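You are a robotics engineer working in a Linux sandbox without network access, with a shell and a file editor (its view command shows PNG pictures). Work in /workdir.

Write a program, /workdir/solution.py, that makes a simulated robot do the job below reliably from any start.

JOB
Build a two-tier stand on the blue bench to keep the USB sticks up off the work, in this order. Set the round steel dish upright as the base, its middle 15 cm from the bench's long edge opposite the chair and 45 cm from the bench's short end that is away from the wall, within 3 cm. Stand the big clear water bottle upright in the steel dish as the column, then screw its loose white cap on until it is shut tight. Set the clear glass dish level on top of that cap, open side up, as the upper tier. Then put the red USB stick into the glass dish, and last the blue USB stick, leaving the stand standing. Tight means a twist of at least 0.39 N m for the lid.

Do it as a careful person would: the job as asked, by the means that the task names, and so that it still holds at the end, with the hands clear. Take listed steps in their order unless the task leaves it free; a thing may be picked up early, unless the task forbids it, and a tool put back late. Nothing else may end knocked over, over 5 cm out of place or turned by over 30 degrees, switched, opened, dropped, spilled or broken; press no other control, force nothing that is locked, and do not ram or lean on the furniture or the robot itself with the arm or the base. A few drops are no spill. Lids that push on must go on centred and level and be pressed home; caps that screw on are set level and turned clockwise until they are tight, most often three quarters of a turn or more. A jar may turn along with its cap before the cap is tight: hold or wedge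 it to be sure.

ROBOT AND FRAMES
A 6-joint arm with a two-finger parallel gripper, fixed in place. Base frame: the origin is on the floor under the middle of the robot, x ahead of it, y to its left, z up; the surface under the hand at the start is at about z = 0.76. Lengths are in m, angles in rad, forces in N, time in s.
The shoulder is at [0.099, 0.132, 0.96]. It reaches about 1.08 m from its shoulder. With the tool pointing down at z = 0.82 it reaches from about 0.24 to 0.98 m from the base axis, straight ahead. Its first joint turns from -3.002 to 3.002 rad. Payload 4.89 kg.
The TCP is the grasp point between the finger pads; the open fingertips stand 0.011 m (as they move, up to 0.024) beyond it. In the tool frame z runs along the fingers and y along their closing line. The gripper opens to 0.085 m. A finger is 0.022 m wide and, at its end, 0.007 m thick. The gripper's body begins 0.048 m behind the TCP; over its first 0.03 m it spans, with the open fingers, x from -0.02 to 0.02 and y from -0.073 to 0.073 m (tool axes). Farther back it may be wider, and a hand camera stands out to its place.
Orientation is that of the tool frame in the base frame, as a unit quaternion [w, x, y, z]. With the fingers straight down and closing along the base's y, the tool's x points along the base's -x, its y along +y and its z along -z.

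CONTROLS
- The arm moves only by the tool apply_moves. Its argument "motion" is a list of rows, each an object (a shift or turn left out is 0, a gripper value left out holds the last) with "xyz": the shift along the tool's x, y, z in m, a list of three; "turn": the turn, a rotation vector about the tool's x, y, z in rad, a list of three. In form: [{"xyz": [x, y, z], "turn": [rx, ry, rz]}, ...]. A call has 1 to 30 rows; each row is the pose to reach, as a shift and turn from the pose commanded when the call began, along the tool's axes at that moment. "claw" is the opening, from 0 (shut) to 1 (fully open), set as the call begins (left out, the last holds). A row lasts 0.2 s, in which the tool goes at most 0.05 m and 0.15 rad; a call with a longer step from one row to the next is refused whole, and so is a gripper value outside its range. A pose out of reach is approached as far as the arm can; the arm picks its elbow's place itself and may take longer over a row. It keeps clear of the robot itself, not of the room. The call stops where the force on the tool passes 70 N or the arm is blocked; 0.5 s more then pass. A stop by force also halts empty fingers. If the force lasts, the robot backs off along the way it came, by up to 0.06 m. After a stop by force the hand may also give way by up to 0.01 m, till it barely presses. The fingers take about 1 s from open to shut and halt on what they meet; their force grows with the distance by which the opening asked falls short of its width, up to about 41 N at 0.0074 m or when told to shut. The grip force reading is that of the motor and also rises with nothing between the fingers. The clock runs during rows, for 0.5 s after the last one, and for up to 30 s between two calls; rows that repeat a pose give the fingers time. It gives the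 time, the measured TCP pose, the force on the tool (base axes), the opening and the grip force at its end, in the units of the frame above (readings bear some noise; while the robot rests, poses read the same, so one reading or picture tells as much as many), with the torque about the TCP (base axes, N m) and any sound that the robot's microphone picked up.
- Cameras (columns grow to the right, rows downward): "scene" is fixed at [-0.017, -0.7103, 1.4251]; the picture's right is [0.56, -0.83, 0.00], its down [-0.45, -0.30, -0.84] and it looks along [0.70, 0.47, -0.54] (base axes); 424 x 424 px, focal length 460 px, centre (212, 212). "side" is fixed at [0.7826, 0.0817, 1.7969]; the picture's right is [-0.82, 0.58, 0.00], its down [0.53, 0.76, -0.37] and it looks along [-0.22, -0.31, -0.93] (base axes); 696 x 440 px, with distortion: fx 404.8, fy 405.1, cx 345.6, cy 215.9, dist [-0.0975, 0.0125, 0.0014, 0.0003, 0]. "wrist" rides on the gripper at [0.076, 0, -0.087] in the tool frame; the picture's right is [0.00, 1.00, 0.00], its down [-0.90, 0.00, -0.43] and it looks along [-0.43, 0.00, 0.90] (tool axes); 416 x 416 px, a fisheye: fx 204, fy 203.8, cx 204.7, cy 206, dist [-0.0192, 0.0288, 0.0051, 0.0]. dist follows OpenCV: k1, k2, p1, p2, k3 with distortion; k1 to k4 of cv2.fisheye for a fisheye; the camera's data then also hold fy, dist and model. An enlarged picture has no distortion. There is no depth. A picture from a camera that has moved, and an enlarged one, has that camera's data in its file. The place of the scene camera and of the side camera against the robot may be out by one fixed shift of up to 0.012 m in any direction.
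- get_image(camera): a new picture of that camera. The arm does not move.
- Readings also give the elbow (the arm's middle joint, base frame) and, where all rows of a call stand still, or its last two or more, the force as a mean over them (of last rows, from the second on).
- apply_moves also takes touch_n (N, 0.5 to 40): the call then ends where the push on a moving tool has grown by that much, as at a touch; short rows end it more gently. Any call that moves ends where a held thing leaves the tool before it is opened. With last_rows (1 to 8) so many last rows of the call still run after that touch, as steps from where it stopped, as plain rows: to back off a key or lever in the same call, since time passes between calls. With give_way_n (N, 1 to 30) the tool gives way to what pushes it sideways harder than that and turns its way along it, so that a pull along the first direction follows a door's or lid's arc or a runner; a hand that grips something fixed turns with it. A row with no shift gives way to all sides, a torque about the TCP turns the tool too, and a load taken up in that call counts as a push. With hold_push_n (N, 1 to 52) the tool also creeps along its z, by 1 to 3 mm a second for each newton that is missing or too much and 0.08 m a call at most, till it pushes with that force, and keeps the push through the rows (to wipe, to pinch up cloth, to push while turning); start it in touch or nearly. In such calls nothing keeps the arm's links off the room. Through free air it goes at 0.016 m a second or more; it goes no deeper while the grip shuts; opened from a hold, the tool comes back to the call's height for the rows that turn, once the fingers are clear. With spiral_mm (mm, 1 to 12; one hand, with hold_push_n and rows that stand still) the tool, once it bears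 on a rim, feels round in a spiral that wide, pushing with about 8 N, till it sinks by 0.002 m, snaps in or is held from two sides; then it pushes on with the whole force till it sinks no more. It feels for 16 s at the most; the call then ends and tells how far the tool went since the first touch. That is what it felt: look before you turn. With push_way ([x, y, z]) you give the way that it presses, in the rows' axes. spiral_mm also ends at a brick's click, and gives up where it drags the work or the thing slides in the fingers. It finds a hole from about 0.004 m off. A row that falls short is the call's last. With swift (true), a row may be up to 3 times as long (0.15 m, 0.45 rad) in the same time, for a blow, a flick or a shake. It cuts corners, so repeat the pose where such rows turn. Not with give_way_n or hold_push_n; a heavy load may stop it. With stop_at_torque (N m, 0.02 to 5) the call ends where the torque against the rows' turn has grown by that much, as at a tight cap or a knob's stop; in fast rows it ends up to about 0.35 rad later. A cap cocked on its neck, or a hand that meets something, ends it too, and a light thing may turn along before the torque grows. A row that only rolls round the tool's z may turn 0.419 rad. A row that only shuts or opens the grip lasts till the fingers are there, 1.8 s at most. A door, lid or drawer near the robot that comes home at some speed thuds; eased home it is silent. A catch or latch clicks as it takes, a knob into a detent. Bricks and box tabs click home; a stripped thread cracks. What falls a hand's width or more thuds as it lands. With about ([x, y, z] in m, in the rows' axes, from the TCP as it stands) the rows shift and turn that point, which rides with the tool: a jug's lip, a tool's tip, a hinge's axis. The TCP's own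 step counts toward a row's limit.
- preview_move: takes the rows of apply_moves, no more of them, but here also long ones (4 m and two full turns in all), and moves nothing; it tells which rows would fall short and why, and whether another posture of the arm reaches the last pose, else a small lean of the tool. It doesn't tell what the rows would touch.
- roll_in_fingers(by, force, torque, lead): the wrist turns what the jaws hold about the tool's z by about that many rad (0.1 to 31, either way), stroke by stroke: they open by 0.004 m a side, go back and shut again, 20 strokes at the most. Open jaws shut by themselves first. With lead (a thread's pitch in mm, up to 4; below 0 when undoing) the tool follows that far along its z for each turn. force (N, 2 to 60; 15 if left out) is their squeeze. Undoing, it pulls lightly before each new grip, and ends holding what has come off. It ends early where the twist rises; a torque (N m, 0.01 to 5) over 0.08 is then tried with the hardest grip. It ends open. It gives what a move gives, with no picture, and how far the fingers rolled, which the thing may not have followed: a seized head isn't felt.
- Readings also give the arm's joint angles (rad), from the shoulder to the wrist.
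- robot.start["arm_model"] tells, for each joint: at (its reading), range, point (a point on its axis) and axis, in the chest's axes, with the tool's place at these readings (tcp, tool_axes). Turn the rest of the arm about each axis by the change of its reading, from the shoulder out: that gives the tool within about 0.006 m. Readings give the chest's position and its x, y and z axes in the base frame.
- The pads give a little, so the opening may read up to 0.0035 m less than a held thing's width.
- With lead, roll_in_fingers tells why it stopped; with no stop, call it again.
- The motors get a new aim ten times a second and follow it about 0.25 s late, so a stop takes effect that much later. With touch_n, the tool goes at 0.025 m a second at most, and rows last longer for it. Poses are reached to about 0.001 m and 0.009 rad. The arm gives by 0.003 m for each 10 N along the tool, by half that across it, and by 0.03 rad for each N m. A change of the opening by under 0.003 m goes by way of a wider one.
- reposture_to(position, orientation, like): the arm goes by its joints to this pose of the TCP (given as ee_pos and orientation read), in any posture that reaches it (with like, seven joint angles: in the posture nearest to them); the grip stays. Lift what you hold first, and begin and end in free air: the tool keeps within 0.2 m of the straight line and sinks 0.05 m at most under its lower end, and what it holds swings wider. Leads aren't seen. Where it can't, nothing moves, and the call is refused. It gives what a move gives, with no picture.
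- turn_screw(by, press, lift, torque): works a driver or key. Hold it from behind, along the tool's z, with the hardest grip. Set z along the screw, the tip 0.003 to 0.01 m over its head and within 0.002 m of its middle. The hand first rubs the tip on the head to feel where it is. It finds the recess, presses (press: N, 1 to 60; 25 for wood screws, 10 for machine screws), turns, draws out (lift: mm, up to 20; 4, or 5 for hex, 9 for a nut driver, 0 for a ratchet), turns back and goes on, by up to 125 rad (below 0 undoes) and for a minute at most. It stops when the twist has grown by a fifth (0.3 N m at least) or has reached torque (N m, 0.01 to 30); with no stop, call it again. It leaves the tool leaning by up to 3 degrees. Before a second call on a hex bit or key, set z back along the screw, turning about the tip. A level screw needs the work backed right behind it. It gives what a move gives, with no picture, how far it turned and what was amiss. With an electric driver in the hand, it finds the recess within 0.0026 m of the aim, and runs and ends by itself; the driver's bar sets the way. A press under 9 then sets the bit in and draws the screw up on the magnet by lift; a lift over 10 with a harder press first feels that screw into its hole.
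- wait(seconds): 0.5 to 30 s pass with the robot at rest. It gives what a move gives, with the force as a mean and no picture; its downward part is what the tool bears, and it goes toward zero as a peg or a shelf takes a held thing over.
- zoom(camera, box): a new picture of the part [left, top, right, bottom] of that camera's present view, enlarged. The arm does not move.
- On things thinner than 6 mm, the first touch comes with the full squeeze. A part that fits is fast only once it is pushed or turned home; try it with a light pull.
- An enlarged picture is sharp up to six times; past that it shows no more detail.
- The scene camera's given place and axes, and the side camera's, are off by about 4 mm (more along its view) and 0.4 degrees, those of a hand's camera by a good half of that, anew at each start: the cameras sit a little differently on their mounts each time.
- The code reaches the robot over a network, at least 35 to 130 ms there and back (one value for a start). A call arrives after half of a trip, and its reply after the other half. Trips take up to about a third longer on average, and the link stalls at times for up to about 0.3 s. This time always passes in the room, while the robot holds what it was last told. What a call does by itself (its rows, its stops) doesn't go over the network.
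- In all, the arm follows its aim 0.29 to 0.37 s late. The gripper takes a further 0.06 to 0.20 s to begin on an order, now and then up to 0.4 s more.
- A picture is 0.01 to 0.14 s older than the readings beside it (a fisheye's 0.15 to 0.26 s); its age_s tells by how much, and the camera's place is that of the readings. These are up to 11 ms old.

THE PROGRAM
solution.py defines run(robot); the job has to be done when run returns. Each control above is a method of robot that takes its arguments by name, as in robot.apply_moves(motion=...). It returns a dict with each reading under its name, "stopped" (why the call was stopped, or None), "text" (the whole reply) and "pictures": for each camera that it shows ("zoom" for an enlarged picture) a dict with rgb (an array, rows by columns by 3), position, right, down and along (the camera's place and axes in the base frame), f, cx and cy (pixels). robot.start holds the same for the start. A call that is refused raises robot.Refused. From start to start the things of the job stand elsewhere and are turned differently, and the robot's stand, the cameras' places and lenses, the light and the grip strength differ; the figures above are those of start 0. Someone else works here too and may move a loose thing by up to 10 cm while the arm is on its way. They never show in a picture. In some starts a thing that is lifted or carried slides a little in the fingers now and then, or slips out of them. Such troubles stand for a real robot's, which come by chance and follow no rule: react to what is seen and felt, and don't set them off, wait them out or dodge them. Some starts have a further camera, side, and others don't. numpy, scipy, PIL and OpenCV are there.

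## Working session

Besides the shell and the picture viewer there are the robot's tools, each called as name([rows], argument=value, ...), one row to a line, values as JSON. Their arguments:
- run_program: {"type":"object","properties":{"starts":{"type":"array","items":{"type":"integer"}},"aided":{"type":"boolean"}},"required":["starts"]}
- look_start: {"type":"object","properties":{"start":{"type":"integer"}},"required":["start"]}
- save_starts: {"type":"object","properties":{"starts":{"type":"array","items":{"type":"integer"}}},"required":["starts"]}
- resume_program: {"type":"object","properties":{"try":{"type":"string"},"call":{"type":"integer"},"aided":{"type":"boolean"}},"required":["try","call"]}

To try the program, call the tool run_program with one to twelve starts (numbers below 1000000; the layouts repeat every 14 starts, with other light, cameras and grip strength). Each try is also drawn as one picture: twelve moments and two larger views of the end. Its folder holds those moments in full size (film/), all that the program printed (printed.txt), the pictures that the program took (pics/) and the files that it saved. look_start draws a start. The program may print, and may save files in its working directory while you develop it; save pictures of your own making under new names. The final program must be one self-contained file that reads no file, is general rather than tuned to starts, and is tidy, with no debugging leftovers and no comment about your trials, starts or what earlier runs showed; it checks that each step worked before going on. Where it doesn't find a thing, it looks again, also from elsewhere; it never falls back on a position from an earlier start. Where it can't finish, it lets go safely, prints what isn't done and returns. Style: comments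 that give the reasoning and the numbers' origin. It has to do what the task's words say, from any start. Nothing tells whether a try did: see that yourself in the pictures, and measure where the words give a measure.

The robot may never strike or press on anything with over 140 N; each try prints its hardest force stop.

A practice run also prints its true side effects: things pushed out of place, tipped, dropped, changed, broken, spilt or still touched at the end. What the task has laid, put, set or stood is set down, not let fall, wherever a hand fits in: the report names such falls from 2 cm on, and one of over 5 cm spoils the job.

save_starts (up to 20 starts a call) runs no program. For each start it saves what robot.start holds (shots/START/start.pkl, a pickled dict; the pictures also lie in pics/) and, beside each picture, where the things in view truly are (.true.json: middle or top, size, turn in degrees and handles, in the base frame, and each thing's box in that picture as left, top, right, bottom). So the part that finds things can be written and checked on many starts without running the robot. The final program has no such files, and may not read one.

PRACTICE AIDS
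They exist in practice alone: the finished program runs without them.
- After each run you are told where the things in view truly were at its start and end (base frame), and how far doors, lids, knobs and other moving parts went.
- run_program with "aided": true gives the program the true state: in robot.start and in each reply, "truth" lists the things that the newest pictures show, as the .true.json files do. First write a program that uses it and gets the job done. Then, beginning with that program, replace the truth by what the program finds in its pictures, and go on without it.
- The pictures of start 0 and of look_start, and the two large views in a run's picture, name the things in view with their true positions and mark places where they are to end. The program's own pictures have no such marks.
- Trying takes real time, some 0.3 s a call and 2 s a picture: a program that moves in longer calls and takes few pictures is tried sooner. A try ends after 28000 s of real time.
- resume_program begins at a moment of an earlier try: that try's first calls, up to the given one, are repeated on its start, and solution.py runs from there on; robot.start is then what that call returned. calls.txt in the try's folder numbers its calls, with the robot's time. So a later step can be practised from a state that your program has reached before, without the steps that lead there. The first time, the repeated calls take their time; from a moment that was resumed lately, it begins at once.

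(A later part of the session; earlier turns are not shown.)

```bash
cd /workdir && sed -n 420,760p solution.py
```

```text
        return foot + turn @ self.p, turn @ self.R


def grip(point, lowest, width, opening, turn=0.0, pitch=0.0, final=True):
    """Pads round `point`, leaning about their closing line, no corner of a tip under `lowest`."""
    R = rot(turn * UP) @ TOOL_DOWN @ rot([0, pitch, 0])
    bite = (point[2] - lowest - 0.011 * abs(np.sin(pitch))) / np.cos(pitch)
    return Grip(np.array(point) - (fingertip(width) - bite) * R[:, 2], R, width, opening,
                abs(pitch) + (0 if final else 2), final)


def rim_pinch(side, pitch):
    """The steel dish is as wide as the open gripper, so its wall is pinched. The wall slopes
    outward, and the fingers lean with it so that the dish stays level."""
    R = TOOL_DOWN @ rot([side * 0.38, 0, 0]) @ rot([0, pitch, 0])
    tips = np.array([0, side * 0.0368, 0.0088 + 0.011 * abs(np.sin(pitch))])
    return Grip(tips - fingertip(0.004) * R[:, 2], R, 0.005, 0.02, abs(pitch), True)


def quarter_turn(width, before, after):
    """The Grips at both ends of a quarter turn of a round thing, whose middle is that high before
    and after. The hand leans by 55 degrees and ends at -35, where the camera is still 24 mm over
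    the bench. The pads' corners, 12.6 mm apart in height by then, stay 2 mm over it."""
    R, quarter = TOOL_DOWN @ rot([0, 0.96, 0]), rot([0, -np.pi / 2, 0])
    corner = np.array([max(0, 0.0146 - after), 0, max(0.002 - before, -0.014)])     # from the middle
    p = corner + 0.011 * R[:, 0] - fingertip(width) * R[:, 2]
    return [Grip(turn @ p + middle * UP, turn @ R, width, width + 0.008, 0, False)
            for turn, middle in ((np.eye(3), before), (quarter, after))]


RIGHTING = {UPTURNED: [quarter_turn(0.032, 0.008, 0.016), quarter_turn(0.032, 0.016, 0.008)],
            ROLLED: [quarter_turn(0.032, 0.016, 0.008)],
            GLASS: [quarter_turn(0.069, 0.015, 0.035), quarter_turn(0.069, 0.035, 0.015)]}
PITCHES = np.radians([0, 8, -8, 16, -16, 24, -24, 32, -32])
# A leaning pad reaches a flat stick with its low corner only, so that corner is brought to the middle.
STICK_GRIPS = [grip(0.0045 * UP - 0.015 * np.sin(pitch) * heading(turn + flip), 0.0015, width, opening, turn + flip,
                    pitch, final=not turn and abs(pitch) < 0.3)
               for turn, width, opening in ((0, 0.018, 0.036), (np.pi / 2, 0.058, 0.078))
               for flip in (0, np.pi) for pitch in PITCHES]
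STICK_SOLIDS = [(x, 0.011, 0.0, STICK_HEIGHT) for x in (-0.02, -0.007, 0.007, 0.02)]
# A stick on its edge is best taken end to end with a leaning hand, which can then roll it flat.
EDGE_GRIPS = [replace(grip((0, 0, 0.009), 0.002, 0.058, 0.078, turn, 0.56, final=False), cost=0)
              for turn in (np.pi / 2, -np.pi / 2)]
EDGE_GRIPS += [grip((0, 0, 0.009), 0.003, 0.009, 0.03, turn, pitch, final=False)
               for turn in (0, np.pi) for pitch in PITCHES]
EDGE_SOLIDS = [(x, r, 0.0, 0.018) for x, r, _, _ in STICK_SOLIDS]


@dataclass
class Kind:
    shape: list
    accept: float               # least score of a close-up, between the thing's own and the clutter's
    solids: list                # upright cylinders: (place along its x, radius, bottom, top)
    grips: list
    round: bool = True
    in_stand: list = None       # other shapes, for where the bench is not the background
    in_hand: list = None

    @property
    def radius(self):
        return max(abs(x) + r for x, r, _, _ in self.solids)

    @property
    def height(self):
        return max(top for _, _, _, top in self.solids)


# Radii and heights are the things' own, from calibrated close-ups. The clear bottle is known by its
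# white neck ring, and is held by the neck: the hand doesn't fit round its body from above.
GLASS_RIMS = [circle(0.035, GLASS_RIM, 0.35), circle(0.0318, GLASS_RIM, 0.3), circle(0.0338, 0.0045, 0.175),
              circle(0.0308, 0.0045, 0.175)]
KINDS = {
    BOTTLE: Kind([circle(0.016, COLLAR, 0.25), circle(0.0132, COLLAR, 0.25),
                  band("white", 0.0136, 0.0156, COLLAR, 0.5), band("white", 0, 0.011, COLLAR, -0.3),
                  band("white", 0.018, 0.023, COLLAR, -0.2)], 0.5,
                 [(0, 0.033, 0, 0.142), (0, 0.025, 0.142, 0.16), (0, 0.017, 0.16, MOUTH)],
                 [grip((0, 0, 0.179), 0.167, 0.027, 0.055, pitch=a) for a in PITCHES[:7]]),
    STEEL: Kind([circle(0.0416, 0.0163, 0.5), band("grey", 0, 0.039, 0.0163, 0.5),
                 band("grey", 0.044, 0.05, 0.0163, -0.4)], 0.62,
                [(0, 0.042, 0, 0.017)], [rim_pinch(s, a) for s in (1, -1) for a in PITCHES[:3]]),
    CAP: Kind([circle(0.016, CAP_HEIGHT, 0.4), band("white", 0, 0.015, CAP_HEIGHT, 0.6),
               band("white", 0.018, 0.023, CAP_HEIGHT, -0.6)], 0.74,
              [(0, 0.016, 0, CAP_HEIGHT)],
              [grip((0, 0, 0.009), 0.003, 0.032, 0.05, pitch=a, final=not a) for a in PITCHES],
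              in_hand=[circle(0.016, CAP_HEIGHT, 1.0, half_arc=1.9)]),     # its far edge is the sharp one
    UPTURNED: Kind([circle(0.016, CAP_HEIGHT, 0.25), circle(0.0138, CAP_HEIGHT, 0.35),
                    band("grey", 0, 0.015, CAP_HEIGHT, 0.4), band("white", 0.018, 0.023, CAP_HEIGHT, -0.5)], 0.68,
                   [(0, 0.016, 0, CAP_HEIGHT)],
                   [grip((0, 0, 0.009), 0.003, 0.032, 0.05, pitch=a, final=False) for a in PITCHES]),
    ROLLED: Kind([patch("grey", -0.007, 0.007, 0.014, 0.022, 0.7), sides(-0.006, 0.006, 0.016, 0.016, 0.3),
                  patch("grey", -0.01, 0.01, 0.023, 0.016, -0.4, skip=0.018),
                  patch("grey", 0.012, 0.018, 0.012, 0.02, -0.3), patch("grey", -0.018, -0.012, 0.012, 0.02, -0.3)],
                 0.66, [(0, 0.018, 0, 0.032)],
                 [grip((0, 0, 0.016), 0.005, 0.032, 0.05, turn, a, final=False)
                  for turn in (0, np.pi) for a in PITCHES], round=False),
    GLASS: Kind([circle(0.035, GLASS_RIM, 0.3), circle(0.0318, GLASS_RIM, 0.25), circle(0.0338, 0.0045, 0.15),
                 circle(0.0308, 0.0045, 0.15), band("hazy", 0, 0.031, GLASS_RIM, 0.25),
                 band("hazy", 0.04, 0.048, 0.0045, -0.1), band("grey", 0.033, 0.041, GLASS_RIM, -0.4)], 0.48,
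                [(0, 0.035, 0, GLASS_RIM)], [grip((0, 0, 0.018), 0.005, 0.069, FULL_OPEN, pitch=a) for a in PITCHES],
                in_stand=GLASS_RIMS, in_hand=GLASS_RIMS),
    RED: Kind(flat_stick("red"), 0.58, STICK_SOLIDS, STICK_GRIPS, round=False),
    BLUE: Kind(flat_stick("navy"), 0.55, STICK_SOLIDS, STICK_GRIPS, round=False),
    ON_EDGE[RED]: Kind(stick_on_edge("red"), 0.58, EDGE_SOLIDS, EDGE_GRIPS, round=False),
    ON_EDGE[BLUE]: Kind(stick_on_edge("navy"), 0.52, EDGE_SOLIDS, EDGE_GRIPS, round=False),
}


@dataclass
class Place:
    foot: np.ndarray
    angle: float = 0.0


def spot(pics, name, near, half, res, count=1, shape=None):
    """The best matches of a thing whose foot is at near's height, whichever way it is turned."""
    angles = (0.0,) if KINDS[name].round else np.arange(36) * np.pi / 18
    found = match(pics, shape or KINDS[name].shape, near, half, res, angles, count=count)
    return [(score, Place(foot, angle)) for score, foot, angle in found]


def refine(pic, name, place, shape=None):
    """A match's score and place again, as finely as the picture allows."""
    angles = (0.0,) if KINDS[name].round else place.angle + 0.03 * np.arange(-4, 5)
    res = np.clip(np.linalg.norm(place.foot - pic["position"]) / pic["f"], 0.0003, 0.001)
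    score, foot, angle = match([pic], shape or KINDS[name].shape, place.foot, 0.003, res, angles)[0]
    return score, Place(foot, angle)


def prism_distance(across, along):
    """Signed distance to an upright prism, from those to its outline and to its ends."""
    return np.hypot(np.maximum(across, 0), np.maximum(along, 0)) + np.minimum(np.maximum(across, along), 0)


def cylinder_distance(points, centre, radius, bottom, top):
    d = points - centre
    return prism_distance(np.hypot(d[..., 0], d[..., 1]) - radius, np.maximum(bottom - d[..., 2], d[..., 2] - top))


def thing_distance(points, name, place):
    return np.min([cylinder_distance(points, place.foot + x * heading(place.angle), r, bottom, top)
                   for x, r, bottom, top in KINDS[name].solids], 0)


def thing_spheres(name):
    """Points on a thing's outside, as spheres of no radius in its own frame."""
    return np.array([(x + r * np.cos(a), r * np.sin(a), z, 0.0) for x, r, bottom, top in KINDS[name].solids
                     for z in np.linspace(bottom, top, 2 + int((top - bottom) / 0.03))
                     for a in np.arange(12) * np.pi / 6])


# ----------------------------------------------------------------------------------- the bench

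@dataclass
class Bench:
    """Axes: x inward from the long edge on the robot's side, y along it, z up. The chair stands
    at the far edge. The corner is that of the free short end, beyond which there is open floor."""
    corner: np.ndarray
    axes: np.ndarray
    sense: float                # +1 where the bench lies toward +y of the corner

    def point(self, inward, along):
        return self.corner + inward * self.axes[:, 0] + self.sense * along * self.axes[:, 1]

    def coordinates(self, points):
        return (points - self.corner) @ self.axes * [1, self.sense, 1]


def find_bench(pics, height):
    """Fit the lines where the blue top meets the dark floor. The flag says if an end was seen."""
    res = 0.003
    grid = plane_grid(np.array([0.7, 0.0, height]), np.eye(3), (170, 300), res)
    cues = plane_cues(pics, grid)
    top, floor = (cv2.GaussianBlur(cues[k], (0, 0), 2.0) for k in ("bench", "dark"))
    slope = np.stack(np.gradient(top - floor), -1)
    border = (top > 0.2) & (floor > 0.2) & (np.linalg.norm(slope, axis=-1) > 0.12)
    points, normals = grid[border][:, :2], slope[border] / np.linalg.norm(slope[border], axis=-1)[:, None]

    def line(normal, usable):
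        """The points on the best-supported line that faces this way."""
        facing = usable & (normals @ normal > 0.95)
        offsets = points @ normal
        counts, edges = np.histogram(offsets[facing], np.arange(-1.5, 1.5, 0.004))
        middle = edges[np.convolve(counts, [1, 2, 1], "same").argmax()] + 0.002
        return facing & (abs(offsets - middle) < 0.008)

    everywhere = np.ones(len(points), bool)
    edge = max((line(heading(a)[:2], everywhere) for a in np.radians(np.arange(-45, 46))), key=np.sum)
    if edge.sum() < 100:
        raise Setback("the bench's edge is not in view")
    middle = points[edge].mean(0)
    inward = np.linalg.svd(points[edge] - middle, full_matrices=False)[2][1]
    inward *= np.sign(inward @ middle)
    axes = rot(np.arctan2(inward[1], inward[0]) * UP)
    along, near = axes[:2, 1], (points - middle) @ inward < 0.25
    sense, short = max(((s, line(s * along, near)) for s in (1, -1)), key=lambda e: e[1].sum())
    seen = short.sum() > 50
    corner = middle + along * ((points[short] - middle) @ along).mean() if seen else middle
    return Bench(np.r_[corner, height], axes, sense), seen


class Clutter:
    """Where other things stand on the bench: the places that the sweep's pictures don't show bare."""
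    RES, DEPTH = 0.003, 0.4     # beyond that depth the sweep sees nothing, so all counts as taken

    def __init__(self, pics, bench, length, things):
        self.bench = bench
        cells = np.indices((int(self.DEPTH / self.RES), int(length / self.RES)))
        grid = bench.point(*(cells[..., None] + 0.5) * self.RES)
        covered, views = 0, 0
        for pic in pics:
            colours, seen = sample(pic, grid)
            eye = pic["position"]
            seen &= (cells.min(0) > 4) & (np.linalg.norm(grid - eye, axis=-1) < 0.65)
            for name, place in things:                      # the job's own things hide part of the view
                for h in np.linspace(0, KINDS[name].height, 2 + int(KINDS[name].height / 0.015)):
                    seen &= thing_distance(grid + (eye - grid) * h / (eye - bench.corner)[2], name, place) > 0.012
            contrast = abs(local_contrast(colours, seen, self.RES)).max(-1)
            other = (contrast > 0.18) & seen                # stains and shadows stay under 0.18
            covered += cv2.morphologyEx(other.astype(np.uint8), cv2.MORPH_CLOSE, np.ones((5, 5), np.uint8)) * seen
            views += seen
        taken = cv2.morphologyEx((covered > 0.6 * views).astype(np.uint8), cv2.MORPH_OPEN, np.ones((3, 3), np.uint8))
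        taken[-1] = 1
        self.field = (distance_transform_edt(1 - taken) - distance_transform_edt(taken)) * self.RES

    def distance(self, points, height=np.inf):
        """How far points are from the clutter, if all of it is that high."""
        where = self.bench.coordinates(points)
        across = map_coordinates(self.field, np.moveaxis(where[..., :2] / self.RES - 0.5, -1, 0), order=1,
                                 mode="nearest")
        return prism_distance(across, where[..., 2] - height)


# ------------------------------------------------------------------------------------ planning

# The clutter's heights aren't measured. Plugs and tins reach LOW, and that must be kept clear of;
# bottles reach TALL, and the hand keeps clear of that too wherever it has the choice.
LOW, TALL = 0.058, 0.14
HOUSING = 0.047                 # radius of the arm's wrist housings
AZIMUTHS = np.arange(24) * np.pi / 12
UPRIGHT = [rot(a * UP) for a in AZIMUTHS]
HOVER = 0.07                    # over a grasp; from there the fingers don't hide the thing


class Planner:
    """Knows what stands where, picks poses that keep clear of it, and takes the hand there."""

    def __init__(self, arm):
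        self.arm = arm
        self.things = {}        # name: Place, for what stands; the held thing is not among them
        self.clutter = None
        self.level = 0.76       # the bench's top as the task gives it, until it is measured
        self.load = None        # name and Grip of the held thing
        self.variety = 0.0      # grows with repeated setbacks, so that other poses get their turn
        self.random = np.random.default_rng(0)

    def cheapest(self, costs, trouble):
        if not np.isfinite(costs).any():
            raise Setback(trouble)
        return np.argmin(costs + self.variety * self.random.random(len(costs)))

    def gaps(self, p, R, opening, things):
        """For N poses, the least distance of hand, wrist and load from each obstacle."""
        spheres = hand_spheres(opening)
        if self.load:
            name, held = self.load
            load = thing_spheres(name)
            spheres = np.vstack([spheres, np.column_stack([(load[:, :3] - held.p) @ held.R, load[:, 3]])])
        housings = self.arm.wrist(p, R)[3]
        points = np.concatenate([p[:, None] + np.einsum("nij,mj->nmi", R, spheres[:, :3]), housings], 1)
        radii = np.r_[spheres[:, 3], np.full(housings.shape[1], HOUSING)]
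        distances = {name: thing_distance(points, name, place) for name, place in things.items()}
        distances["bench"] = points[..., 2] - self.level
        if self.clutter:
            distances.update(low=self.clutter.distance(points, LOW), tall=self.clutter.distance(points, TALL))
        else:                   # until the bench is mapped, the bottle might be anywhere
            distances["unknown"] = distances["bench"] - MOUTH - 0.01
        return {name: (d - radii).min(1) for name, d in distances.items()}

    def raised(self, p, R, height):
        """Poses lifted to at least that height, and drawn in where the arm is too short up there."""
        p = np.column_stack([p[:, :2], np.maximum(p[:, 2], height)])
        for _ in range(4):
            inward = (self.arm.shoulder - p) * [1, 1, 0]
            short = np.maximum(-self.arm.wrist(p, R)[2], 0)
            p = p + 1.3 * short[:, None] * inward / np.linalg.norm(inward, axis=1)[:, None]
        return p

    def costs(self, p, R, opening, things, hover=0.0):
        """How awkward each of N poses is; infinite where it is out of reach or touches something.
        The hand comes down to a pose from above, so the whole column over it counts."""
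        p, R = np.asarray(p), np.asarray(R)
        _, roll, spare, _ = self.arm.wrist(p, R)
        usable = (abs(roll) < ROLL_LIMIT) & (spare > 0) & (self.arm.wrist(p + hover * UP, R)[2] > 0)
        costs = np.full(len(p), np.inf)
        if usable.any():
            p, R = p[usable], R[usable]
            column = [self.gaps(self.raised(p, R, p[:, 2] + h), R, opening, things) for h in np.arange(0, 0.26, 0.025)]
            gaps = {name: np.min([g[name] for g in column], 0) for name in column[0] if name != "bench"}
            doubt = np.exp(-np.maximum(gaps.pop("tall", np.inf), -0.02) / 0.015)
            # What can be toppled gets a wider berth than what lies flat.
            gap = np.min([g - (0.006 if self.is_high(name, things) else 0.001) for name, g in gaps.items()]
                         + [np.full(len(p), 0.1)], 0)
            turn = Rotation.from_matrix(self.arm.R.T @ R).magnitude() + abs(roll[usable])
            costs[usable] = np.where(gap > 0, 3 * np.exp(-abs(gap) / 0.012) + 0.5 * doubt + 0.04 * turn, np.inf)
        return costs

    def is_high(self, name, things):
        return name in things and things[name].foot[2] + KINDS[name].height > self.level + 0.1

    def clearance(self):
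        """A load is carried low, so that it has not far to fall. The bottle's neck can slide 21 mm
        through the pads, and its foot must not drag before it is out, or it would be pulled over."""
        return 0.03 if self.load and self.load[0] == BOTTLE else 0.015

    def is_clear(self, route):
        """Whether the legs between these poses keep their distance from everything. Near an end
        that is closer than that, it is enough to draw away."""
        legs = [self.arm.between(a, b, np.linspace(0, 1, 24)) for a, b in zip(route, route[1:])]
        p, R = map(np.concatenate, zip(*legs))
        way = np.r_[0, np.linalg.norm(np.diff(p, axis=0), axis=1).cumsum()]
        for name, gap in self.gaps(p, R, max(self.arm.opening, self.arm.width), self.things).items():
            berth = 0.03 if self.is_high(name, self.things) else self.clearance() - 0.003
            if (gap < np.minimum(berth, np.minimum(gap[0] + 0.2 * way, gap[-1] + 0.2 * (way[-1] - way)) - 0.001)).any():
                return False
        return self.arm.wrist(p, R)[2].min() > -0.008

    def ways_over(self, start, goal):
        """The straight line, then ever higher ones."""
        ends, turns = map(np.array, zip(start, goal))
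        for height in ends[:, 2].min() + np.arange(0, 0.45, 0.01):
            yield list(zip(self.raised(ends, turns, height), turns))

    def ways_round(self, start, goal):
        """Through a point just over the bench, either straight or changing height only there."""
        bench, held = self.clutter.bench, self.load[1]
        along = bench.coordinates(np.array([start[0], goal[0]]))[:, 1]
        grid = np.meshgrid(np.arange(0.07, 0.3, 0.035),
                           np.arange(max(along.min() - 0.15, 0.06), along.max() + 0.15, 0.035),
                           self.clearance() + np.array([0, 0.025]))
        inward, along, height = (g.reshape(-1, 1) for g in grid)
        for R in (start[1], goal[1]):
```

```bash
cd /workdir && sed -n 760,1080p solution.py
```

```text
        for R in (start[1], goal[1]):
            p = bench.point(inward, along) + height * UP + R @ held.R.T @ held.p
            gaps = self.gaps(p, np.broadcast_to(R, (len(p), 3, 3)), self.arm.width, self.things)
            for q in p[np.min(list(gaps.values()), 0) > 0.012]:
                yield [start, (q, R), goal]
                if abs(goal[0] - start[0])[2] > 0.1:
                    a, b = start[0] + 0.01 * UP, goal[0] + 0.01 * UP
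                    yield [(a, start[1]), (np.r_[q[:2], a[2]], R), (np.r_[q[:2], b[2]], R), (b, goal[1])]

    def exposure(self, route):
        """A route's length, weighted by the load's height and by its nearness to the bench's edges."""
        p = np.array([pose[0] for pose in route])
        edge = self.clutter.bench.coordinates(p)[:, :2].min(1)
        risk = (np.maximum(p[:, 2] - self.level - self.load[1].p[2], 0) + 0.02) / np.clip(edge, 0.03, 0.15)
        return np.linalg.norm(np.diff(p, axis=0), axis=1) @ (risk[1:] + risk[:-1]) / 2

    def travel(self, p, R):
        """Take the hand to a pose by a clear way. A load goes round things rather than over them.
        The columns over both ends were checked when those poses were chosen."""
        start, goal = self.arm.aim, (p, R)
        ways = self.ways_over(start, goal)
        if self.load:
            ways = sorted([*ways, *self.ways_round(start, goal)], key=lambda way: self.exposure([start, *way, goal]))
        way = next(filter(self.is_clear, ways), None)
        if way is None:
            raise Setback("there is no clear way")
        for before, pose in zip([start, *way], [*way, goal]):
            if np.linalg.norm(pose[0] - before[0]) > 1e-4 or not np.allclose(pose[1], before[1]):
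                self.arm.move(*pose, 0.12 if self.load else 0.22)       # gently with a load: the bottle is open

    def view(self, point, height, radius, yaws=AZIMUTHS):
        """An enlarged picture of a point, from that much higher and as nearly over it as the reach allows."""
        outward = (point - self.arm.shoulder) * [1, 1, 0]
        axis = np.cross(outward / np.linalg.norm(outward), UP)
        leans = np.repeat([0.0, 0.15, 0.3, 0.45, 0.6, 0.8], len(yaws))
        R = np.array([attitude(yaw, lean * axis) for yaw, lean in zip(np.resize(yaws, len(leans)), leans)])
        self.go_to_best(point - R @ CAMERA - R[:, :, 2] * (height / np.cos(leans))[:, None], R, 2 * leans)
        return self.arm.close_picture(point, radius)

    def go_to_best(self, p, R, cost):
        costs = cost + self.costs(p, R, self.arm.opening, self.things)
        best = self.cheapest(costs, "there is no clear place for the hand")
        self.travel(p[best], R[best])

    def grasp(self, name):
        """The best Grip on a thing and the angle of the thing's frame for it."""
        others = dict(self.things)
        place, kind = others.pop(name), KINDS[name]
        angles = AZIMUTHS if kind.round else [place.angle]
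        options, costs = [], []
        for opening in {g.opening for g in kind.grips}:
            some = [(g, a) for g in kind.grips if g.opening == opening for a in angles]
            p, R = zip(*(g.pose(place.foot, rot(a * UP)) for g, a in some))
            options += some
            costs += list(self.costs(p, R, opening, others, HOVER) + [g.cost for g, _ in some])
        return options[self.cheapest(costs, f"there is no room to take the {name}")]

    def placing(self, feet, turns, things):
        """The best pose of the tool that brings the load to one of these places and rotations."""
        name, held = self.load
        feet = np.broadcast_to(feet, (len(turns), 3))
        p, R = zip(*(held.pose(foot, turn) for foot, turn in zip(feet, turns)))
        best = self.cheapest(self.costs(p, R, held.opening, things, 0.04), f"there is no room to set the {name} down")
        return p[best], R[best]

    def free_place(self, stand):
        """The nearest spot for the load with room for a hand all round it, also once the stand is up."""
        inward, along = np.meshgrid(np.arange(0.06, 0.3, 0.01), np.arange(0.06, 1.3, 0.01))
        points = self.clutter.bench.point(inward.reshape(-1, 1), along.reshape(-1, 1))
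        room = np.minimum(self.clutter.distance(points) - 0.015,
                          np.linalg.norm(points - stand, axis=1) - KINDS[STEEL].radius - 0.06)
        for other, place in self.things.items():
            if place.foot[2] < self.level + 0.1:
                berth = 0.07 if self.is_high(other, self.things) else 0.0
                room = np.minimum(room, thing_distance(points + 0.005 * UP, other, place) - berth)
        too_far = np.maximum(np.linalg.norm((points - self.arm.shoulder)[:, :2], axis=1) - 0.82, 0)
        lack = np.maximum(KINDS[self.load[0]].radius + 0.04 - room, 0)
        return points[(np.linalg.norm((points - self.arm.p)[:, :2], axis=1) + 30 * (lack + too_far)).argmin()]


# ------------------------------------------------------------------------------------- the job

GOAL = (0.15, 0.45)             # from the long edge and from the short end
TIGHT = 0.39                    # N m
PRESS = 65                      # as near as the noise allows to the 70 N at which the arm stops
ORDER = (STEEL, BOTTLE, CAP, GLASS, RED, BLUE)
# What each thing rests on, how high over that one's foot, and how far off its middle it may be.
SEATS = {BOTTLE: (STEEL, STEEL_FLOOR, 0.007), CAP: (BOTTLE, SHUT_TOP - CAP_HEIGHT, 0.008),
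         GLASS: (CAP, CAP_HEIGHT, 0.004)}


class Job(Planner):
    def __init__(self, robot):
        super().__init__(Arm(robot))
        self.home = self.arm.aim
        self.bench = None
        self.goal = None        # the stand's place on the bench
        self.leads = {}         # name: where the last sweep saw something like it

    # Finding things

    def find_corner(self):
        """Look down ahead and to either side until the bench's edge and free end are seen."""
        pics, trouble = [], Setback("the bench's free end is not in view")
        for x, y in ((0.72, 0.1), (0.68, 0.4), (0.68, -0.4), (0.45, 0.0), (0.9, 0.0)):
            self.view(np.array([x, y, self.level]), 0.48, 0.2, yaws=[0.0])
            pics.append(self.arm.wide_picture())
            try:
                self.bench, end_seen = find_bench(pics, self.level)
                if end_seen:
                    return
            except Setback as setback:
                trouble = setback
        raise trouble

    def sweep(self):
        """Wide and enlarged pictures along the bench, as far as the arm can take things from."""
        wide, close = [], []
        yaw = np.arctan2(self.bench.axes[1, 0], self.bench.axes[0, 0])
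        for along in np.arange(0.1, 2.0, 0.18):
            point = self.bench.point(0.14, along)
            if np.linalg.norm((point - self.arm.shoulder)[:2]) < 1.1:
                close.append(self.view(point, 0.42, 0.21, yaws=[yaw]))
                wide.append(self.arm.wide_picture())
                length = along + 0.15
        return wide, close, length

    def gather_leads(self, close, length, names):
        corners = np.array([self.bench.point(i, a) for i in (-0.02, 0.33) for a in (0.0, length)])
        middle, half = corners.mean(0), np.ptp(corners, axis=0)[:2] / 2
        pics = [self.arm.placed(pic) for pic in close]
        for name in names:
            self.leads[name] = [place for _, place in spot(pics, name, middle, half, 0.0015, count=3)]

    def survey(self):
        self.things, self.clutter = {}, None
        self.arm.set_opening(FULL_OPEN)
        self.find_corner()
        wide, close, length = self.sweep()
        self.gather_leads(close, length, [BOTTLE])
        self.find(BOTTLE)
        self.calibrate()
        wide = [self.arm.placed(pic) for pic in wide]
        self.bench, end_seen = find_bench(wide, self.level)
        if not end_seen:
            raise Setback("the bench's free end is not in view")
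        self.goal = self.bench.point(*GOAL)
        self.gather_leads(close, length, ORDER)
        for name in sorted(set(ORDER) - {BOTTLE}, key=lambda n: self.leads[n][0].foot[1]):
            self.find(name)
        swept = [(name, self.leads[name][0]) for name in ORDER]
        self.clutter = Clutter(wide, self.bench, length, swept + list(self.things.items()))

    def calibrate(self):
        """The camera sits a few mm off its given place, and the cap fits its neck to half a mm.
        So the bottle's ring is viewed from all round, and the camera's error and the ring's place
        are fitted together. The ring's height also gives the bench's."""
        arm, shape = self.arm, KINDS[BOTTLE].shape
        ring = self.things[BOTTLE].foot + COLLAR * UP
        outward = np.arctan2(ring[1], ring[0] - arm.shoulder[0])
        pics = []
        for offset, yaw, lean in (((0.04, 0, 0.13), 1.3, 0), ((0, 0, 0.06), 1.3, 0), ((0.02, 0.02, 0.065), 1.3, 0.4),
                                  ((0, 0, 0.06), 0, 0), ((0, 0, 0.06), -1.8, 0), ((0.02, -0.02, 0.065), -1.8, -0.4),
                                  ((0.04, 0, 0.13), -1.8, 0)):
            R = attitude(outward + yaw, lean * heading(outward))
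            arm.move(ring - R @ offset, R)
            pics.append(arm.close_picture(ring, 0.04))
        fit = np.r_[arm.camera_error, ring]
        for half in (0.014, 0.003):
            views = [arm.placed(pic, fit[:6]) for pic in pics]
            found = [match([view], shape, fit[6:] - COLLAR * UP, half, 0.0003)[0] for view in views]
            pixels = [project(view, foot + COLLAR * UP) for view, (_, foot, _) in zip(views, found)]

            def misfit(x):
                """In units of 0.2 mm at the ring, and of the camera's stated error."""
                off = [(project(arm.placed(pic, x[:6]), x[6:]) - pixel) * np.linalg.norm(x[6:] - pic["position"])
                       / pic["f"] / 0.0002 for pic, pixel in zip(pics, pixels)]
                return np.r_[np.ravel(off), x[:3] / 0.002, x[3:6] / 0.003]

            result = least_squares(misfit, fit, x_scale=0.001)
            fit = result.x
        if abs(result.fun[:-6]).max() > 4 or min(score for score, _, _ in found) < 0.35:
            raise Setback("the bottle did not stay put while it was measured")
        arm.camera_error, self.level = fit[:6], fit[8] - COLLAR
        self.things[BOTTLE] = Place(fit[6:] - COLLAR * UP)

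    def measure(self, name, pic, near, half, in_stand=False):
        """Note the thing's place if the picture shows it within `half` of near."""
        kind = KINDS[name]
        # In the stand the background is no longer the bench, which takes about 0.2 off a score.
        shape, accept = (kind.in_stand, 0.42) if in_stand else (None, kind.accept)
        score, place = refine(pic, name, spot([pic], name, near, half, 0.001, shape=shape)[0][1], shape)
        if score > accept:
            self.things[name] = place
        return score > accept

    def search(self, lies, pic, near):
        """Note the best match of any of a thing's lies anywhere in the picture, and return that lie."""
        matches = [(*refine(pic, lie, place), lie) for lie in lies      # it may have been moved by 10 cm
                   for _, place in spot([pic], lie, near, 0.125, 0.001, count=3)]
        for score, place, lie in sorted(matches, key=lambda m: -m[0]):
            if score > KINDS[lie].accept and not self.is_lookalike(lies, place):
                self.things = {n: p for n, p in self.things.items() if n not in lies} | {lie: place}
                return lie
        return None

    def is_lookalike(self, lies, place):
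        """A tin's lid looks like the cap, the bottle's clear foot like the glass dish, and that
        dish's rim like the blue stick on its edge. So a match on something else doesn't count."""
        point = place.foot[None] + 0.005 * UP
        others = {} if BOTTLE in lies else {n: p for n, p in self.things.items() if n not in lies}
        return (any(thing_distance(point, *other)[0] < 0.003 for other in others.items())
                or self.clutter is not None and self.clutter.distance(point)[0] < 0)

    def find(self, name):
        """Look for a loose thing where it was, then at each lead, then along the bench again.
        Returns its name, which also tells how it lies."""
        if self.is_high(name, self.things) and name != BOTTLE and self.inspect(name, self.things[name].foot):
            return name
        lies = next((lies for lies in LIES if name in lies), (name,))
        top, height = (COLLAR * UP, 0.22) if name == BOTTLE else (0.0, 0.33)
        last = [self.things[lie] for lie in lies if lie in self.things]
        for swept in (False, True):
            leads = [lead for rank in zip(*(self.leads[lie] for lie in lies if lie in self.leads)) for lead in rank]
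            for place in leads if swept else last + leads[:3]:
                near = np.r_[place.foot[:2], self.level]
                found = self.search(lies, self.view(near + top, height, 0.17), near)
                if found:
                    return found
            if not swept:
                self.gather_leads(*self.sweep()[1:], lies)
        raise Setback(f"the {name} is nowhere to be seen")

    def inspect(self, name, foot):
        """Measure a thing of the stand from above, with a second look from another side if need be.
        Returns the picture that shows it, or None."""
        top, yaws = foot + KINDS[name].height * UP, AZIMUTHS
        for _ in range(2):
            pic = self.view(top, max(0.17, self.level + 0.33 - top[2]), KINDS[name].radius + 0.035, yaws)
            # The open bottle's ring would pass for the cap, which hides the ring when it is there.
            uncapped = name == CAP and spot([pic], BOTTLE, self.things[BOTTLE].foot, 0.015, 0.0005)[0][0] > 0.42
            if not uncapped and self.measure(name, pic, foot, 0.015, in_stand=True):
                return pic
            yaws = self.arm.angles(*self.arm.aim)[0] + np.array([-2.0, -1.2, 1.2, 2.0])
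        return None

    def in_place(self, name):
        """Whether a fresh look shows the thing where it belongs in the stand."""
        if name in (RED, BLUE):
            pic = self.inspect(GLASS, self.things[GLASS].foot)
            if pic is None:
                return False
            # The dish's middle shows the white cap, unless a stick covers it.
            floor = self.things[GLASS].foot + GLASS_FLOOR * UP
            cues = plane_cues([pic], plane_grid(floor + STICK_HEIGHT * UP, np.eye(3), (12, 12), 0.001))
            # Of a 25 mm square the top stick covers two thirds, and the red one shows a sixth beside it.
            if cues["red"].mean() < 0.1 or name == BLUE and cues["bluish"].mean() < 0.3:
                return False
            self.things[name] = spot([pic], name, floor + (name == BLUE) * STICK_HEIGHT * UP, 0.008, 0.001)[0][1]
            return True
        if name == STEEL:
            seat, slack = self.goal, 0.012
        else:
            support, height, slack = SEATS[name]
            seat = self.things[support].foot + height * UP
        return self.inspect(name, seat) is not None and np.linalg.norm(self.things[name].foot - seat) < slack

    def loose_things(self, name):
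        """The things that aren't in the stand when this one's turn comes."""
        return {n: place for n, place in self.things.items() if n not in ORDER[:ORDER.index(name)]}

    # Taking and setting down

    def take(self, name):
        name = self.find(name)
        arm, kind, planned = self.arm, KINDS[name], self.things[name]
        held, angle = self.grasp(name)
        p, R = held.pose(planned.foot, rot(angle * UP))
        arm.set_opening(held.opening)
        self.travel(p + HOVER * UP, R)
        # A last look, since someone may have moved it while the hand was on its way.
        pic = arm.close_picture(planned.foot + kind.height * UP, kind.radius + 0.025)
        seen = self.measure(name, pic, planned.foot, 0.009, in_stand=planned.foot[2] > self.level + 0.002)
        place = self.things[name]
        if not seen or np.linalg.norm(place.foot - planned.foot) > 0.008 or np.cos(place.angle - planned.angle) < 0.98:
            raise Setback(f"the {name} is no longer where it was")
        p, R = held.pose(place.foot, rot((angle + place.angle - planned.angle) * UP))
        arm.move(p + 0.045 * UP, R)
        self.close_on(name, held, p, R)
        arm.move(arm.p + self.clearance() * UP, R, 0.05)

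    def close_on(self, name, held, p, R):
        arm = self.arm
        if arm.move(p, R, 0.025, touch=4) and arm.p[2] > p[2] + 0.003:
            raise Setback(f"a finger landed on the {name}")
        held = replace(held, p=held.p + (arm.p - p)[2] * UP)
        arm.set_opening(0.0)
        if arm.width < 0.0012 or abs(arm.width - held.width) > 0.005:
            arm.set_opening(held.opening)
            raise Setback(f"the fingers missed the {name}")
        del self.things[name]
        self.load, arm.held_width = (name, held), arm.width

    def take_for_stand(self, name):
        """A cap that lies wrongly is righted first, and where only an awkward grip is free, the
        thing is first moved into the open with it."""
        for _ in range(4):
            self.take(name)
            if self.load[1].final:
                return
            if self.load[0] in (UPTURNED, ROLLED):
                self.turn_over()
            else:
                self.set_aside()
        raise Setback(f"the {name} can't be taken squarely")

    def turn_over(self):
        """Carry the cap or the glass dish to an open place and right it by quarter turns. In between
        the fingers stay round it, so it can't roll away."""
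        arm, (name, held) = self.arm, self.load
        if held.R[1, 1] < 0:                                # its two ends look alike from above
```

```bash
cd /workdir && sed -n 1080,1390p solution.py
```

```text
        if held.R[1, 1] < 0:                                # its two ends look alike from above
            held = replace(held, p=UPRIGHT[12] @ held.p, R=UPRIGHT[12] @ held.R)
        options = [(self.bench.point(0.11, along), turn)
                   for along in np.arange(0.1, 1.0, 0.07) for turn in UPRIGHT[::3]]
        costs = np.array([np.linalg.norm(foot - arm.p) for foot, _ in options])
        for stage in (held, *RIGHTING[name][-1]):
            costs += self.costs(*zip(*(stage.pose(*option) for option in options)), held.opening, self.things, 0.04)
        foot, turn = options[self.cheapest(costs, f"there is no room to turn the {name} over")]
        p, R = held.pose(foot, turn)
        self.travel(p + 0.025 * UP, R)
        self.lower(p, R)
        for before, after in RIGHTING[name]:
            self.load, self.things[name] = None, Place(foot)
            arm.set_opening(before.opening)
            p, R = before.pose(foot, turn)
            arm.move(arm.p + 0.01 * UP, speed=0.04)
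            arm.move(p + 0.01 * UP, R)
            self.close_on(name, before, p, R)
            p, R = after.pose(foot, turn)
            arm.move(arm.p + 0.028 * UP, speed=0.05)
            arm.move(p + 0.028 * UP, R)
            self.lower(p, R)
        self.let_go(self.level, opening=held.opening)

    def look_in_hand(self):
        """Measure how far the held thing sits from the middle of the pads. One picture can't tell a
        slide across them from one along them, so after more than a few mm it is taken anew."""
        arm, (name, held) = self.arm, self.load
        turn = arm.R @ held.R.T
        foot, kind = arm.p - turn @ held.p, KINDS[name]
        pic = arm.close_picture(foot + kind.height * turn[:, 2], kind.radius + 0.015)
        score, seen, _ = match([pic], kind.in_hand or kind.shape, foot, (0.008, 0.001), 0.0003, axes=turn)[0]
        if score < 0.2 or np.linalg.norm(seen - foot) > 0.0045:
            raise Setback(f"the {name} has slid in the fingers")
        slide = (seen - foot) @ turn[:, 0]
        if name != CAP:                                     # without the cap's sharp edge, up to 1 mm is noise
            slide -= np.clip(slide / 2, -0.001, 0.001)
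        self.load = name, replace(held, p=held.p - [slide, 0, 0])

    def look_past_load(self, support, height, unwind=0.0):
        """Hold the load beside its support, with its foot at that height, and measure both.
        `unwind` favours poses that leave the wrist room to turn clockwise."""
        arm, (name, held) = self.arm, self.load
        foot = self.things[support].foot
        p, R = map(np.array, zip(*(held.pose(np.r_[foot[:2], height], turn) for turn in UPRIGHT)))
        aside = R[:, :, 0] * [1, 1, 0]
        p -= (KINDS[name].radius + KINDS[support].radius + 0.015) * aside / np.linalg.norm(aside, axis=1)[:, None]
        self.go_to_best(p, R, unwind * arm.wrist(p, R)[1] + np.linalg.norm(p - arm.p, axis=1))
        pic = arm.close_picture(foot + KINDS[support].height * UP, KINDS[support].radius + 0.02)
        if not self.measure(support, pic, foot, 0.008, in_stand=support != STEEL):
            raise Setback(f"the {support} is no longer where it was")
        self.look_in_hand()
        return self.things[support].foot

    def lower(self, p, R, slack=0.008):
        """Down until something touches, slowly from `slack` over the expected height. Returns how
        far over that height it was."""
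        arm = self.arm
        if not (arm.move(p + slack * UP, R, 0.025, touch=4) or arm.move(p - 0.012 * UP, R, 0.005, touch=2.5)):
            raise Setback("there was nothing to rest on")
        return arm.p[2] - p[2]

    def rise(self, by=0.05):
        arm = self.arm
        arm.move(self.raised(arm.p[None], arm.R[None], arm.p[2] + by)[0], speed=0.06)

    def let_go(self, height, opening=None):
        """Open, note the thing as standing at that height under where it was held, and rise clear."""
        arm, (name, held) = self.arm, self.load
        turn = arm.R @ held.R.T
        self.things[name] = Place(np.r_[(arm.p - turn @ held.p)[:2], height], np.arctan2(turn[1, 0], turn[0, 0]))
        self.load = None
        arm.set_opening(opening or held.opening)
        self.rise()

    def set_on_bench(self, foot):
        name, held = self.load
        # Mirroring the hand's lean rolls a stick by 64 degrees, well past the 27 at which it topples.
        roll = -2 * np.arcsin(held.R[1, 2]) if name in ON_EDGE.values() else 0.0
        p, R = self.placing(foot, [turn @ rot([roll, 0, 0]) for turn in UPRIGHT], self.things)
        self.travel(p + (self.clearance() + 0.005) * UP, R)
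        self.lower(p, R)
        self.let_go(self.level)

    def set_aside(self):
        self.set_on_bench(self.free_place(self.goal))

    def bear(self, push, turn=0.0):
        """One step toward that downward push, turning clockwise, and giving way to side forces.
        Measured: the arm springs by 1 mm for 2.2 N along the tool and for about 9 N across it."""
        force = self.arm.R.T @ self.arm.force
        shift = np.r_[force[:2] / 9000, np.clip((push + force[2]) / 2200, -0.015, 0.008)]
        self.arm.rows([{"xyz": (k * shift).tolist(), "turn": [0, 0, k * turn]} for k in (0.25, 0.5, 0.75, 1.0)])

    def ease_off(self):
        for _ in range(8):
            if self.arm.force[2] > 2.5:
                self.bear(0.0)

    # The steps

    def set_base(self):
        """What lies on the stand's place, or so near that the finished stand would be in the hand's
        way, is moved aside first. The bottle is taken before the stand is high, so it may stay nearer."""
        for name in [n for n in self.things if n != STEEL]:
            room = KINDS[name].radius + (0.055 if name == BOTTLE else 0.085)
            if np.linalg.norm(self.things[name].foot - self.goal) < room:
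                self.take(name)
                self.set_aside()
        self.take(STEEL)
        self.set_on_bench(self.goal)

    def stand_bottle(self):
        self.take_for_stand(BOTTLE)
        over = KINDS[STEEL].height - STEEL_FLOOR + self.clearance()
        floor = self.look_past_load(STEEL, self.level + STEEL_FLOOR + over) + STEEL_FLOOR * UP
        p, R = self.placing(floor, UPRIGHT, self.loose_things(BOTTLE))
        self.travel(p + over * UP, R)
        if self.lower(p, R) > 0.008:                        # the dish's rim is 13 mm over its floor
            self.rise(0.035)
            raise Setback("the bottle came down on the dish's rim")
        self.let_go(floor[2])

    def seat_cap(self, mouth):
        """Lower the held cap over the neck. It fits to 0.8 mm, which is about what the arm can hit,
        so after a miss the likeliest place that is still untried comes next."""
        arm = self.arm
        turn = attitude(arm.angles(*arm.aim)[0], (0, 0)) @ self.load[1].R.T
        offsets = plane_grid(np.zeros(3), np.eye(3), (12, 12), 0.0003).reshape(-1, 3)
        misses = []
        for _ in range(20):
            held = self.load[1]
            p, R = held.pose(mouth, turn)
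            belief = (1 + (np.linalg.norm(offsets, axis=1) / 0.001) ** 2) ** -2
            for miss in misses:
                belief *= ramp(np.linalg.norm((p + offsets - miss)[:, :2], axis=1), 0.0, 0.0013) ** 2
            p = p + offsets[belief.argmax()]
            if not misses:
                arm.move(np.r_[p[:2], arm.p[2]], R, 0.06)
            arm.move(p + 0.006 * UP, R, 0.025)
            depth = MOUTH - SHUT_TOP + CAP_HEIGHT - 0.003   # to the thread's start, 3 mm over shut
            high = self.lower(p - depth * UP, R, slack=depth + 0.006) - depth
            if high < -depth / 2:
                return
            # It stands on the mouth. That tells how deep it sits in the fingers, which the picture
            # could not: the cap is somewhere along the camera's line of sight.
            sight = held.p + held.R @ CAMERA - CAP_HEIGHT * UP
            self.load = CAP, replace(held, p=held.p + high * sight / sight[2])
            misses.append(arm.p)
        raise Setback("the cap would not go onto the neck")

    def screw_on_cap(self):
        arm = self.arm
        self.take_for_stand(CAP)
        foot = self.look_past_load(BOTTLE, self.things[BOTTLE].foot[2] + MOUTH + 0.02, unwind=0.3)
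        self.seat_cap(foot + MOUTH * UP)
        held = self.load[1]
        about = (held.R.T @ -held.p * [1, 1, 0]).tolist()
        start = arm.roll()
        # The push keeps the bottle from turning along up to about 0.15 N m.
        strokes = [{"turn": [0, 0, a]} for a in np.linspace(0, ROLL_LIMIT + 0.15 - start, 30)]
        stopped = arm.rows(strokes, hold_push_n=20, stop_at_torque=0.13, about=about)
        turned = arm.roll() - start
        self.ease_off()
        if stopped and turned < np.pi:                      # the thread takes three quarters of a turn
            arm.rows([{"turn": [0, 0, -a]} for a in np.linspace(0, turned, 30)], hold_push_n=2, about=about)
            self.rise(0.03)
            raise Setback("the cap jammed on its thread")
        self.let_go(foot[2] + SHUT_TOP - CAP_HEIGHT)

    def tighten_cap(self):
        """One hand can't also hold the bottle, and the pads slide under a hard push. So the open
        hand's palm presses cap and bottle onto the dish, which holds the bottle up to about
        0.47 N m, and turns until the wrist has felt enough twist."""
        arm = self.arm
        R = np.array([attitude(a, (0, 0)) for a in AZIMUTHS])
        p = np.tile(self.things[CAP].foot + (CAP_HEIGHT - PALM) * UP, (len(R), 1))
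        arm.set_opening(FULL_OPEN)
        self.go_to_best(p + 0.08 * UP, R, abs(arm.wrist(p, R)[1] + 1.5))
        high = self.lower(p[0], arm.aim[1])
        if not -0.002 < high < 0.005:                       # a cap that slipped may sit cocked on the neck
            self.rise(0.08)
            self.things[CAP] = Place(self.things[CAP].foot + high * UP)
            self.take(CAP)
            self.set_aside()
            raise Setback("the cap was not down on its thread")
        twists, twist = [0.0] * 3, 0.0
        while twist < TIGHT + 0.05 and arm.roll() < ROLL_LIMIT and len(twists) < 40:
            self.bear(PRESS, 0.15 if arm.force[2] > PRESS - 8 else 0.0)
            twists.append(arm.torque[2])
            twist = max(twist, np.mean(twists[-4:]))        # one reading is good to about 0.03 N m
        self.ease_off()
        self.rise(0.08)
        if twist < TIGHT + 0.02:
            raise Setback("the cap is not tight yet")

    def set_tier(self):
        self.take_for_stand(GLASS)
        top = self.look_past_load(CAP, self.things[CAP].foot[2] + CAP_HEIGHT + 0.025) + CAP_HEIGHT * UP
        p, R = self.placing(top, UPRIGHT, self.loose_things(GLASS))
        self.travel(p + 0.025 * UP, R)
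        # Upside down after a fall it looks the same from above, but it then sinks over the cap.
        depth = GLASS_RIM - GLASS_FLOOR
        if self.lower(p - depth * UP, R, slack=depth + 0.008) < depth / 2:
            self.rise()
            self.turn_over()
            raise Setback("the glass dish lay upside down")
        self.let_go(top[2])

    def put_in_stick(self, name):
        """A stick is only 4 mm shorter than the dish is wide, so it goes in with its plug dipped. The
        plug passes the rim with 6 mm to spare and ends just over the floor, with the stick's middle
        over the dish's, so that it drops flat. The blue stick goes across the red one."""
        arm = self.arm
        self.take_for_stand(name)
        floor = self.look_past_load(GLASS, self.things[GLASS].foot[2] + GLASS_RIM + 0.025) + GLASS_FLOOR * UP
        if name == RED:
            angles, gap = AZIMUTHS, 0.002
        else:
            angles, gap = self.things[RED].angle + np.add.outer([np.pi / 2, -np.pi / 2], [0, 0.2, -0.2]).ravel(), 0.004
        turns = [rot(a * UP) @ rot([0, 0.44, 0]) for a in angles]
        feet = [floor + gap * UP + 0.0263 * heading(a) - turn @ [STICK_HALF, 0, 0.002]
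                for a, turn in zip(angles, turns)]
        p, R = self.placing(feet, turns, self.loose_things(name))
        plug = R @ self.load[1].R[0] * [1, 1, 0]
        self.travel(p + 0.04 * UP - 0.003 * plug, R)
        arm.move(p, R, 0.02, touch=2)
        if arm.p[2] > p[2] + 0.008:
            raise Setback(f"the {name} caught on the rim")
        self.let_go(floor[2], opening=0.025)                # any wider, and the fingers would push the dish

    # Keeping track

    def free_hand(self):
        """Set down what is held, or let go of what slipped, and rise clear. Returns what slipped."""
        name = self.load[0] if self.load else None
        if self.arm.held_width:
            self.set_aside()
            return None
        if name:
            self.let_go(self.level)
        else:
            self.rise()
        return name

    def work(self, steps):
        """Do the steps in their order, each confirmed by a look. After a setback, go on from the
        last step whose result still stands. Returns the steps that are left."""
        done, setbacks = 0, [0] * len(steps)
        troubled = False
        while done < len(steps) and setbacks[done] < 8:
            what, action, name = steps[done]
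            try:
                if troubled:
                    troubled = False
                    slipped = self.free_hand()
                    if slipped and self.landed_in_place(slipped, name):
                        done += 1
                        continue
                    if done and steps[done - 1][2] and not self.in_place(steps[done - 1][2]):
                        done -= 1
                        raise Setback(f"the {steps[done][2]} is no longer in its place")
                self.variety = 0.2 * max(setbacks[done] - 1, 0)
                action()
                if name and not self.in_place(name):
                    raise Setback(f"the {name} is not in its place")
                done += 1
            except (Setback, self.arm.robot.Refused) as setback:
                print(f"{what}: {setback}")
                setbacks[done] += 1
                troubled = True
        return steps[done:]

    def landed_in_place(self, slipped, name):
        """Whether what slipped fell just where this step wants it. If not, it is looked for."""
        near = np.linalg.norm((self.things[slipped].foot - self.goal)[:2]) < 0.05
        if slipped == name and near and self.in_place(name):
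            return True
        self.find(slipped)
        return False

    def withdraw(self):
        """Leave the hand empty and back where it started, clear of the stand."""
        arm = self.arm
        for last_resort in (False, True):
            try:
                if last_resort and arm.held_width:
                    self.lower(np.r_[arm.p[:2], self.level + self.load[1].p[2]], arm.aim[1])
                    self.let_go(self.level)
                self.free_hand()
                self.travel(*self.home)
                return
            except (Setback, arm.robot.Refused) as setback:
                print(f"withdraw: {setback}")


def run(robot):
    job = Job(robot)
    left = job.work([("find the things", job.survey, None),
                     ("set the steel dish as the base", job.set_base, STEEL),
                     ("stand the bottle in it", job.stand_bottle, BOTTLE),
                     ("screw the cap on", job.screw_on_cap, CAP),
                     ("tighten the cap", job.tighten_cap, CAP),
                     ("set the glass dish on the cap", job.set_tier, GLASS),
                     ("put the red stick in", lambda: job.put_in_stick(RED), RED),
                     ("put the blue stick in", lambda: job.put_in_stick(BLUE), BLUE)])
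    job.withdraw()
    print("Not done: " + "; ".join(what for what, _, _ in left) if left else "The stand is built.")
```

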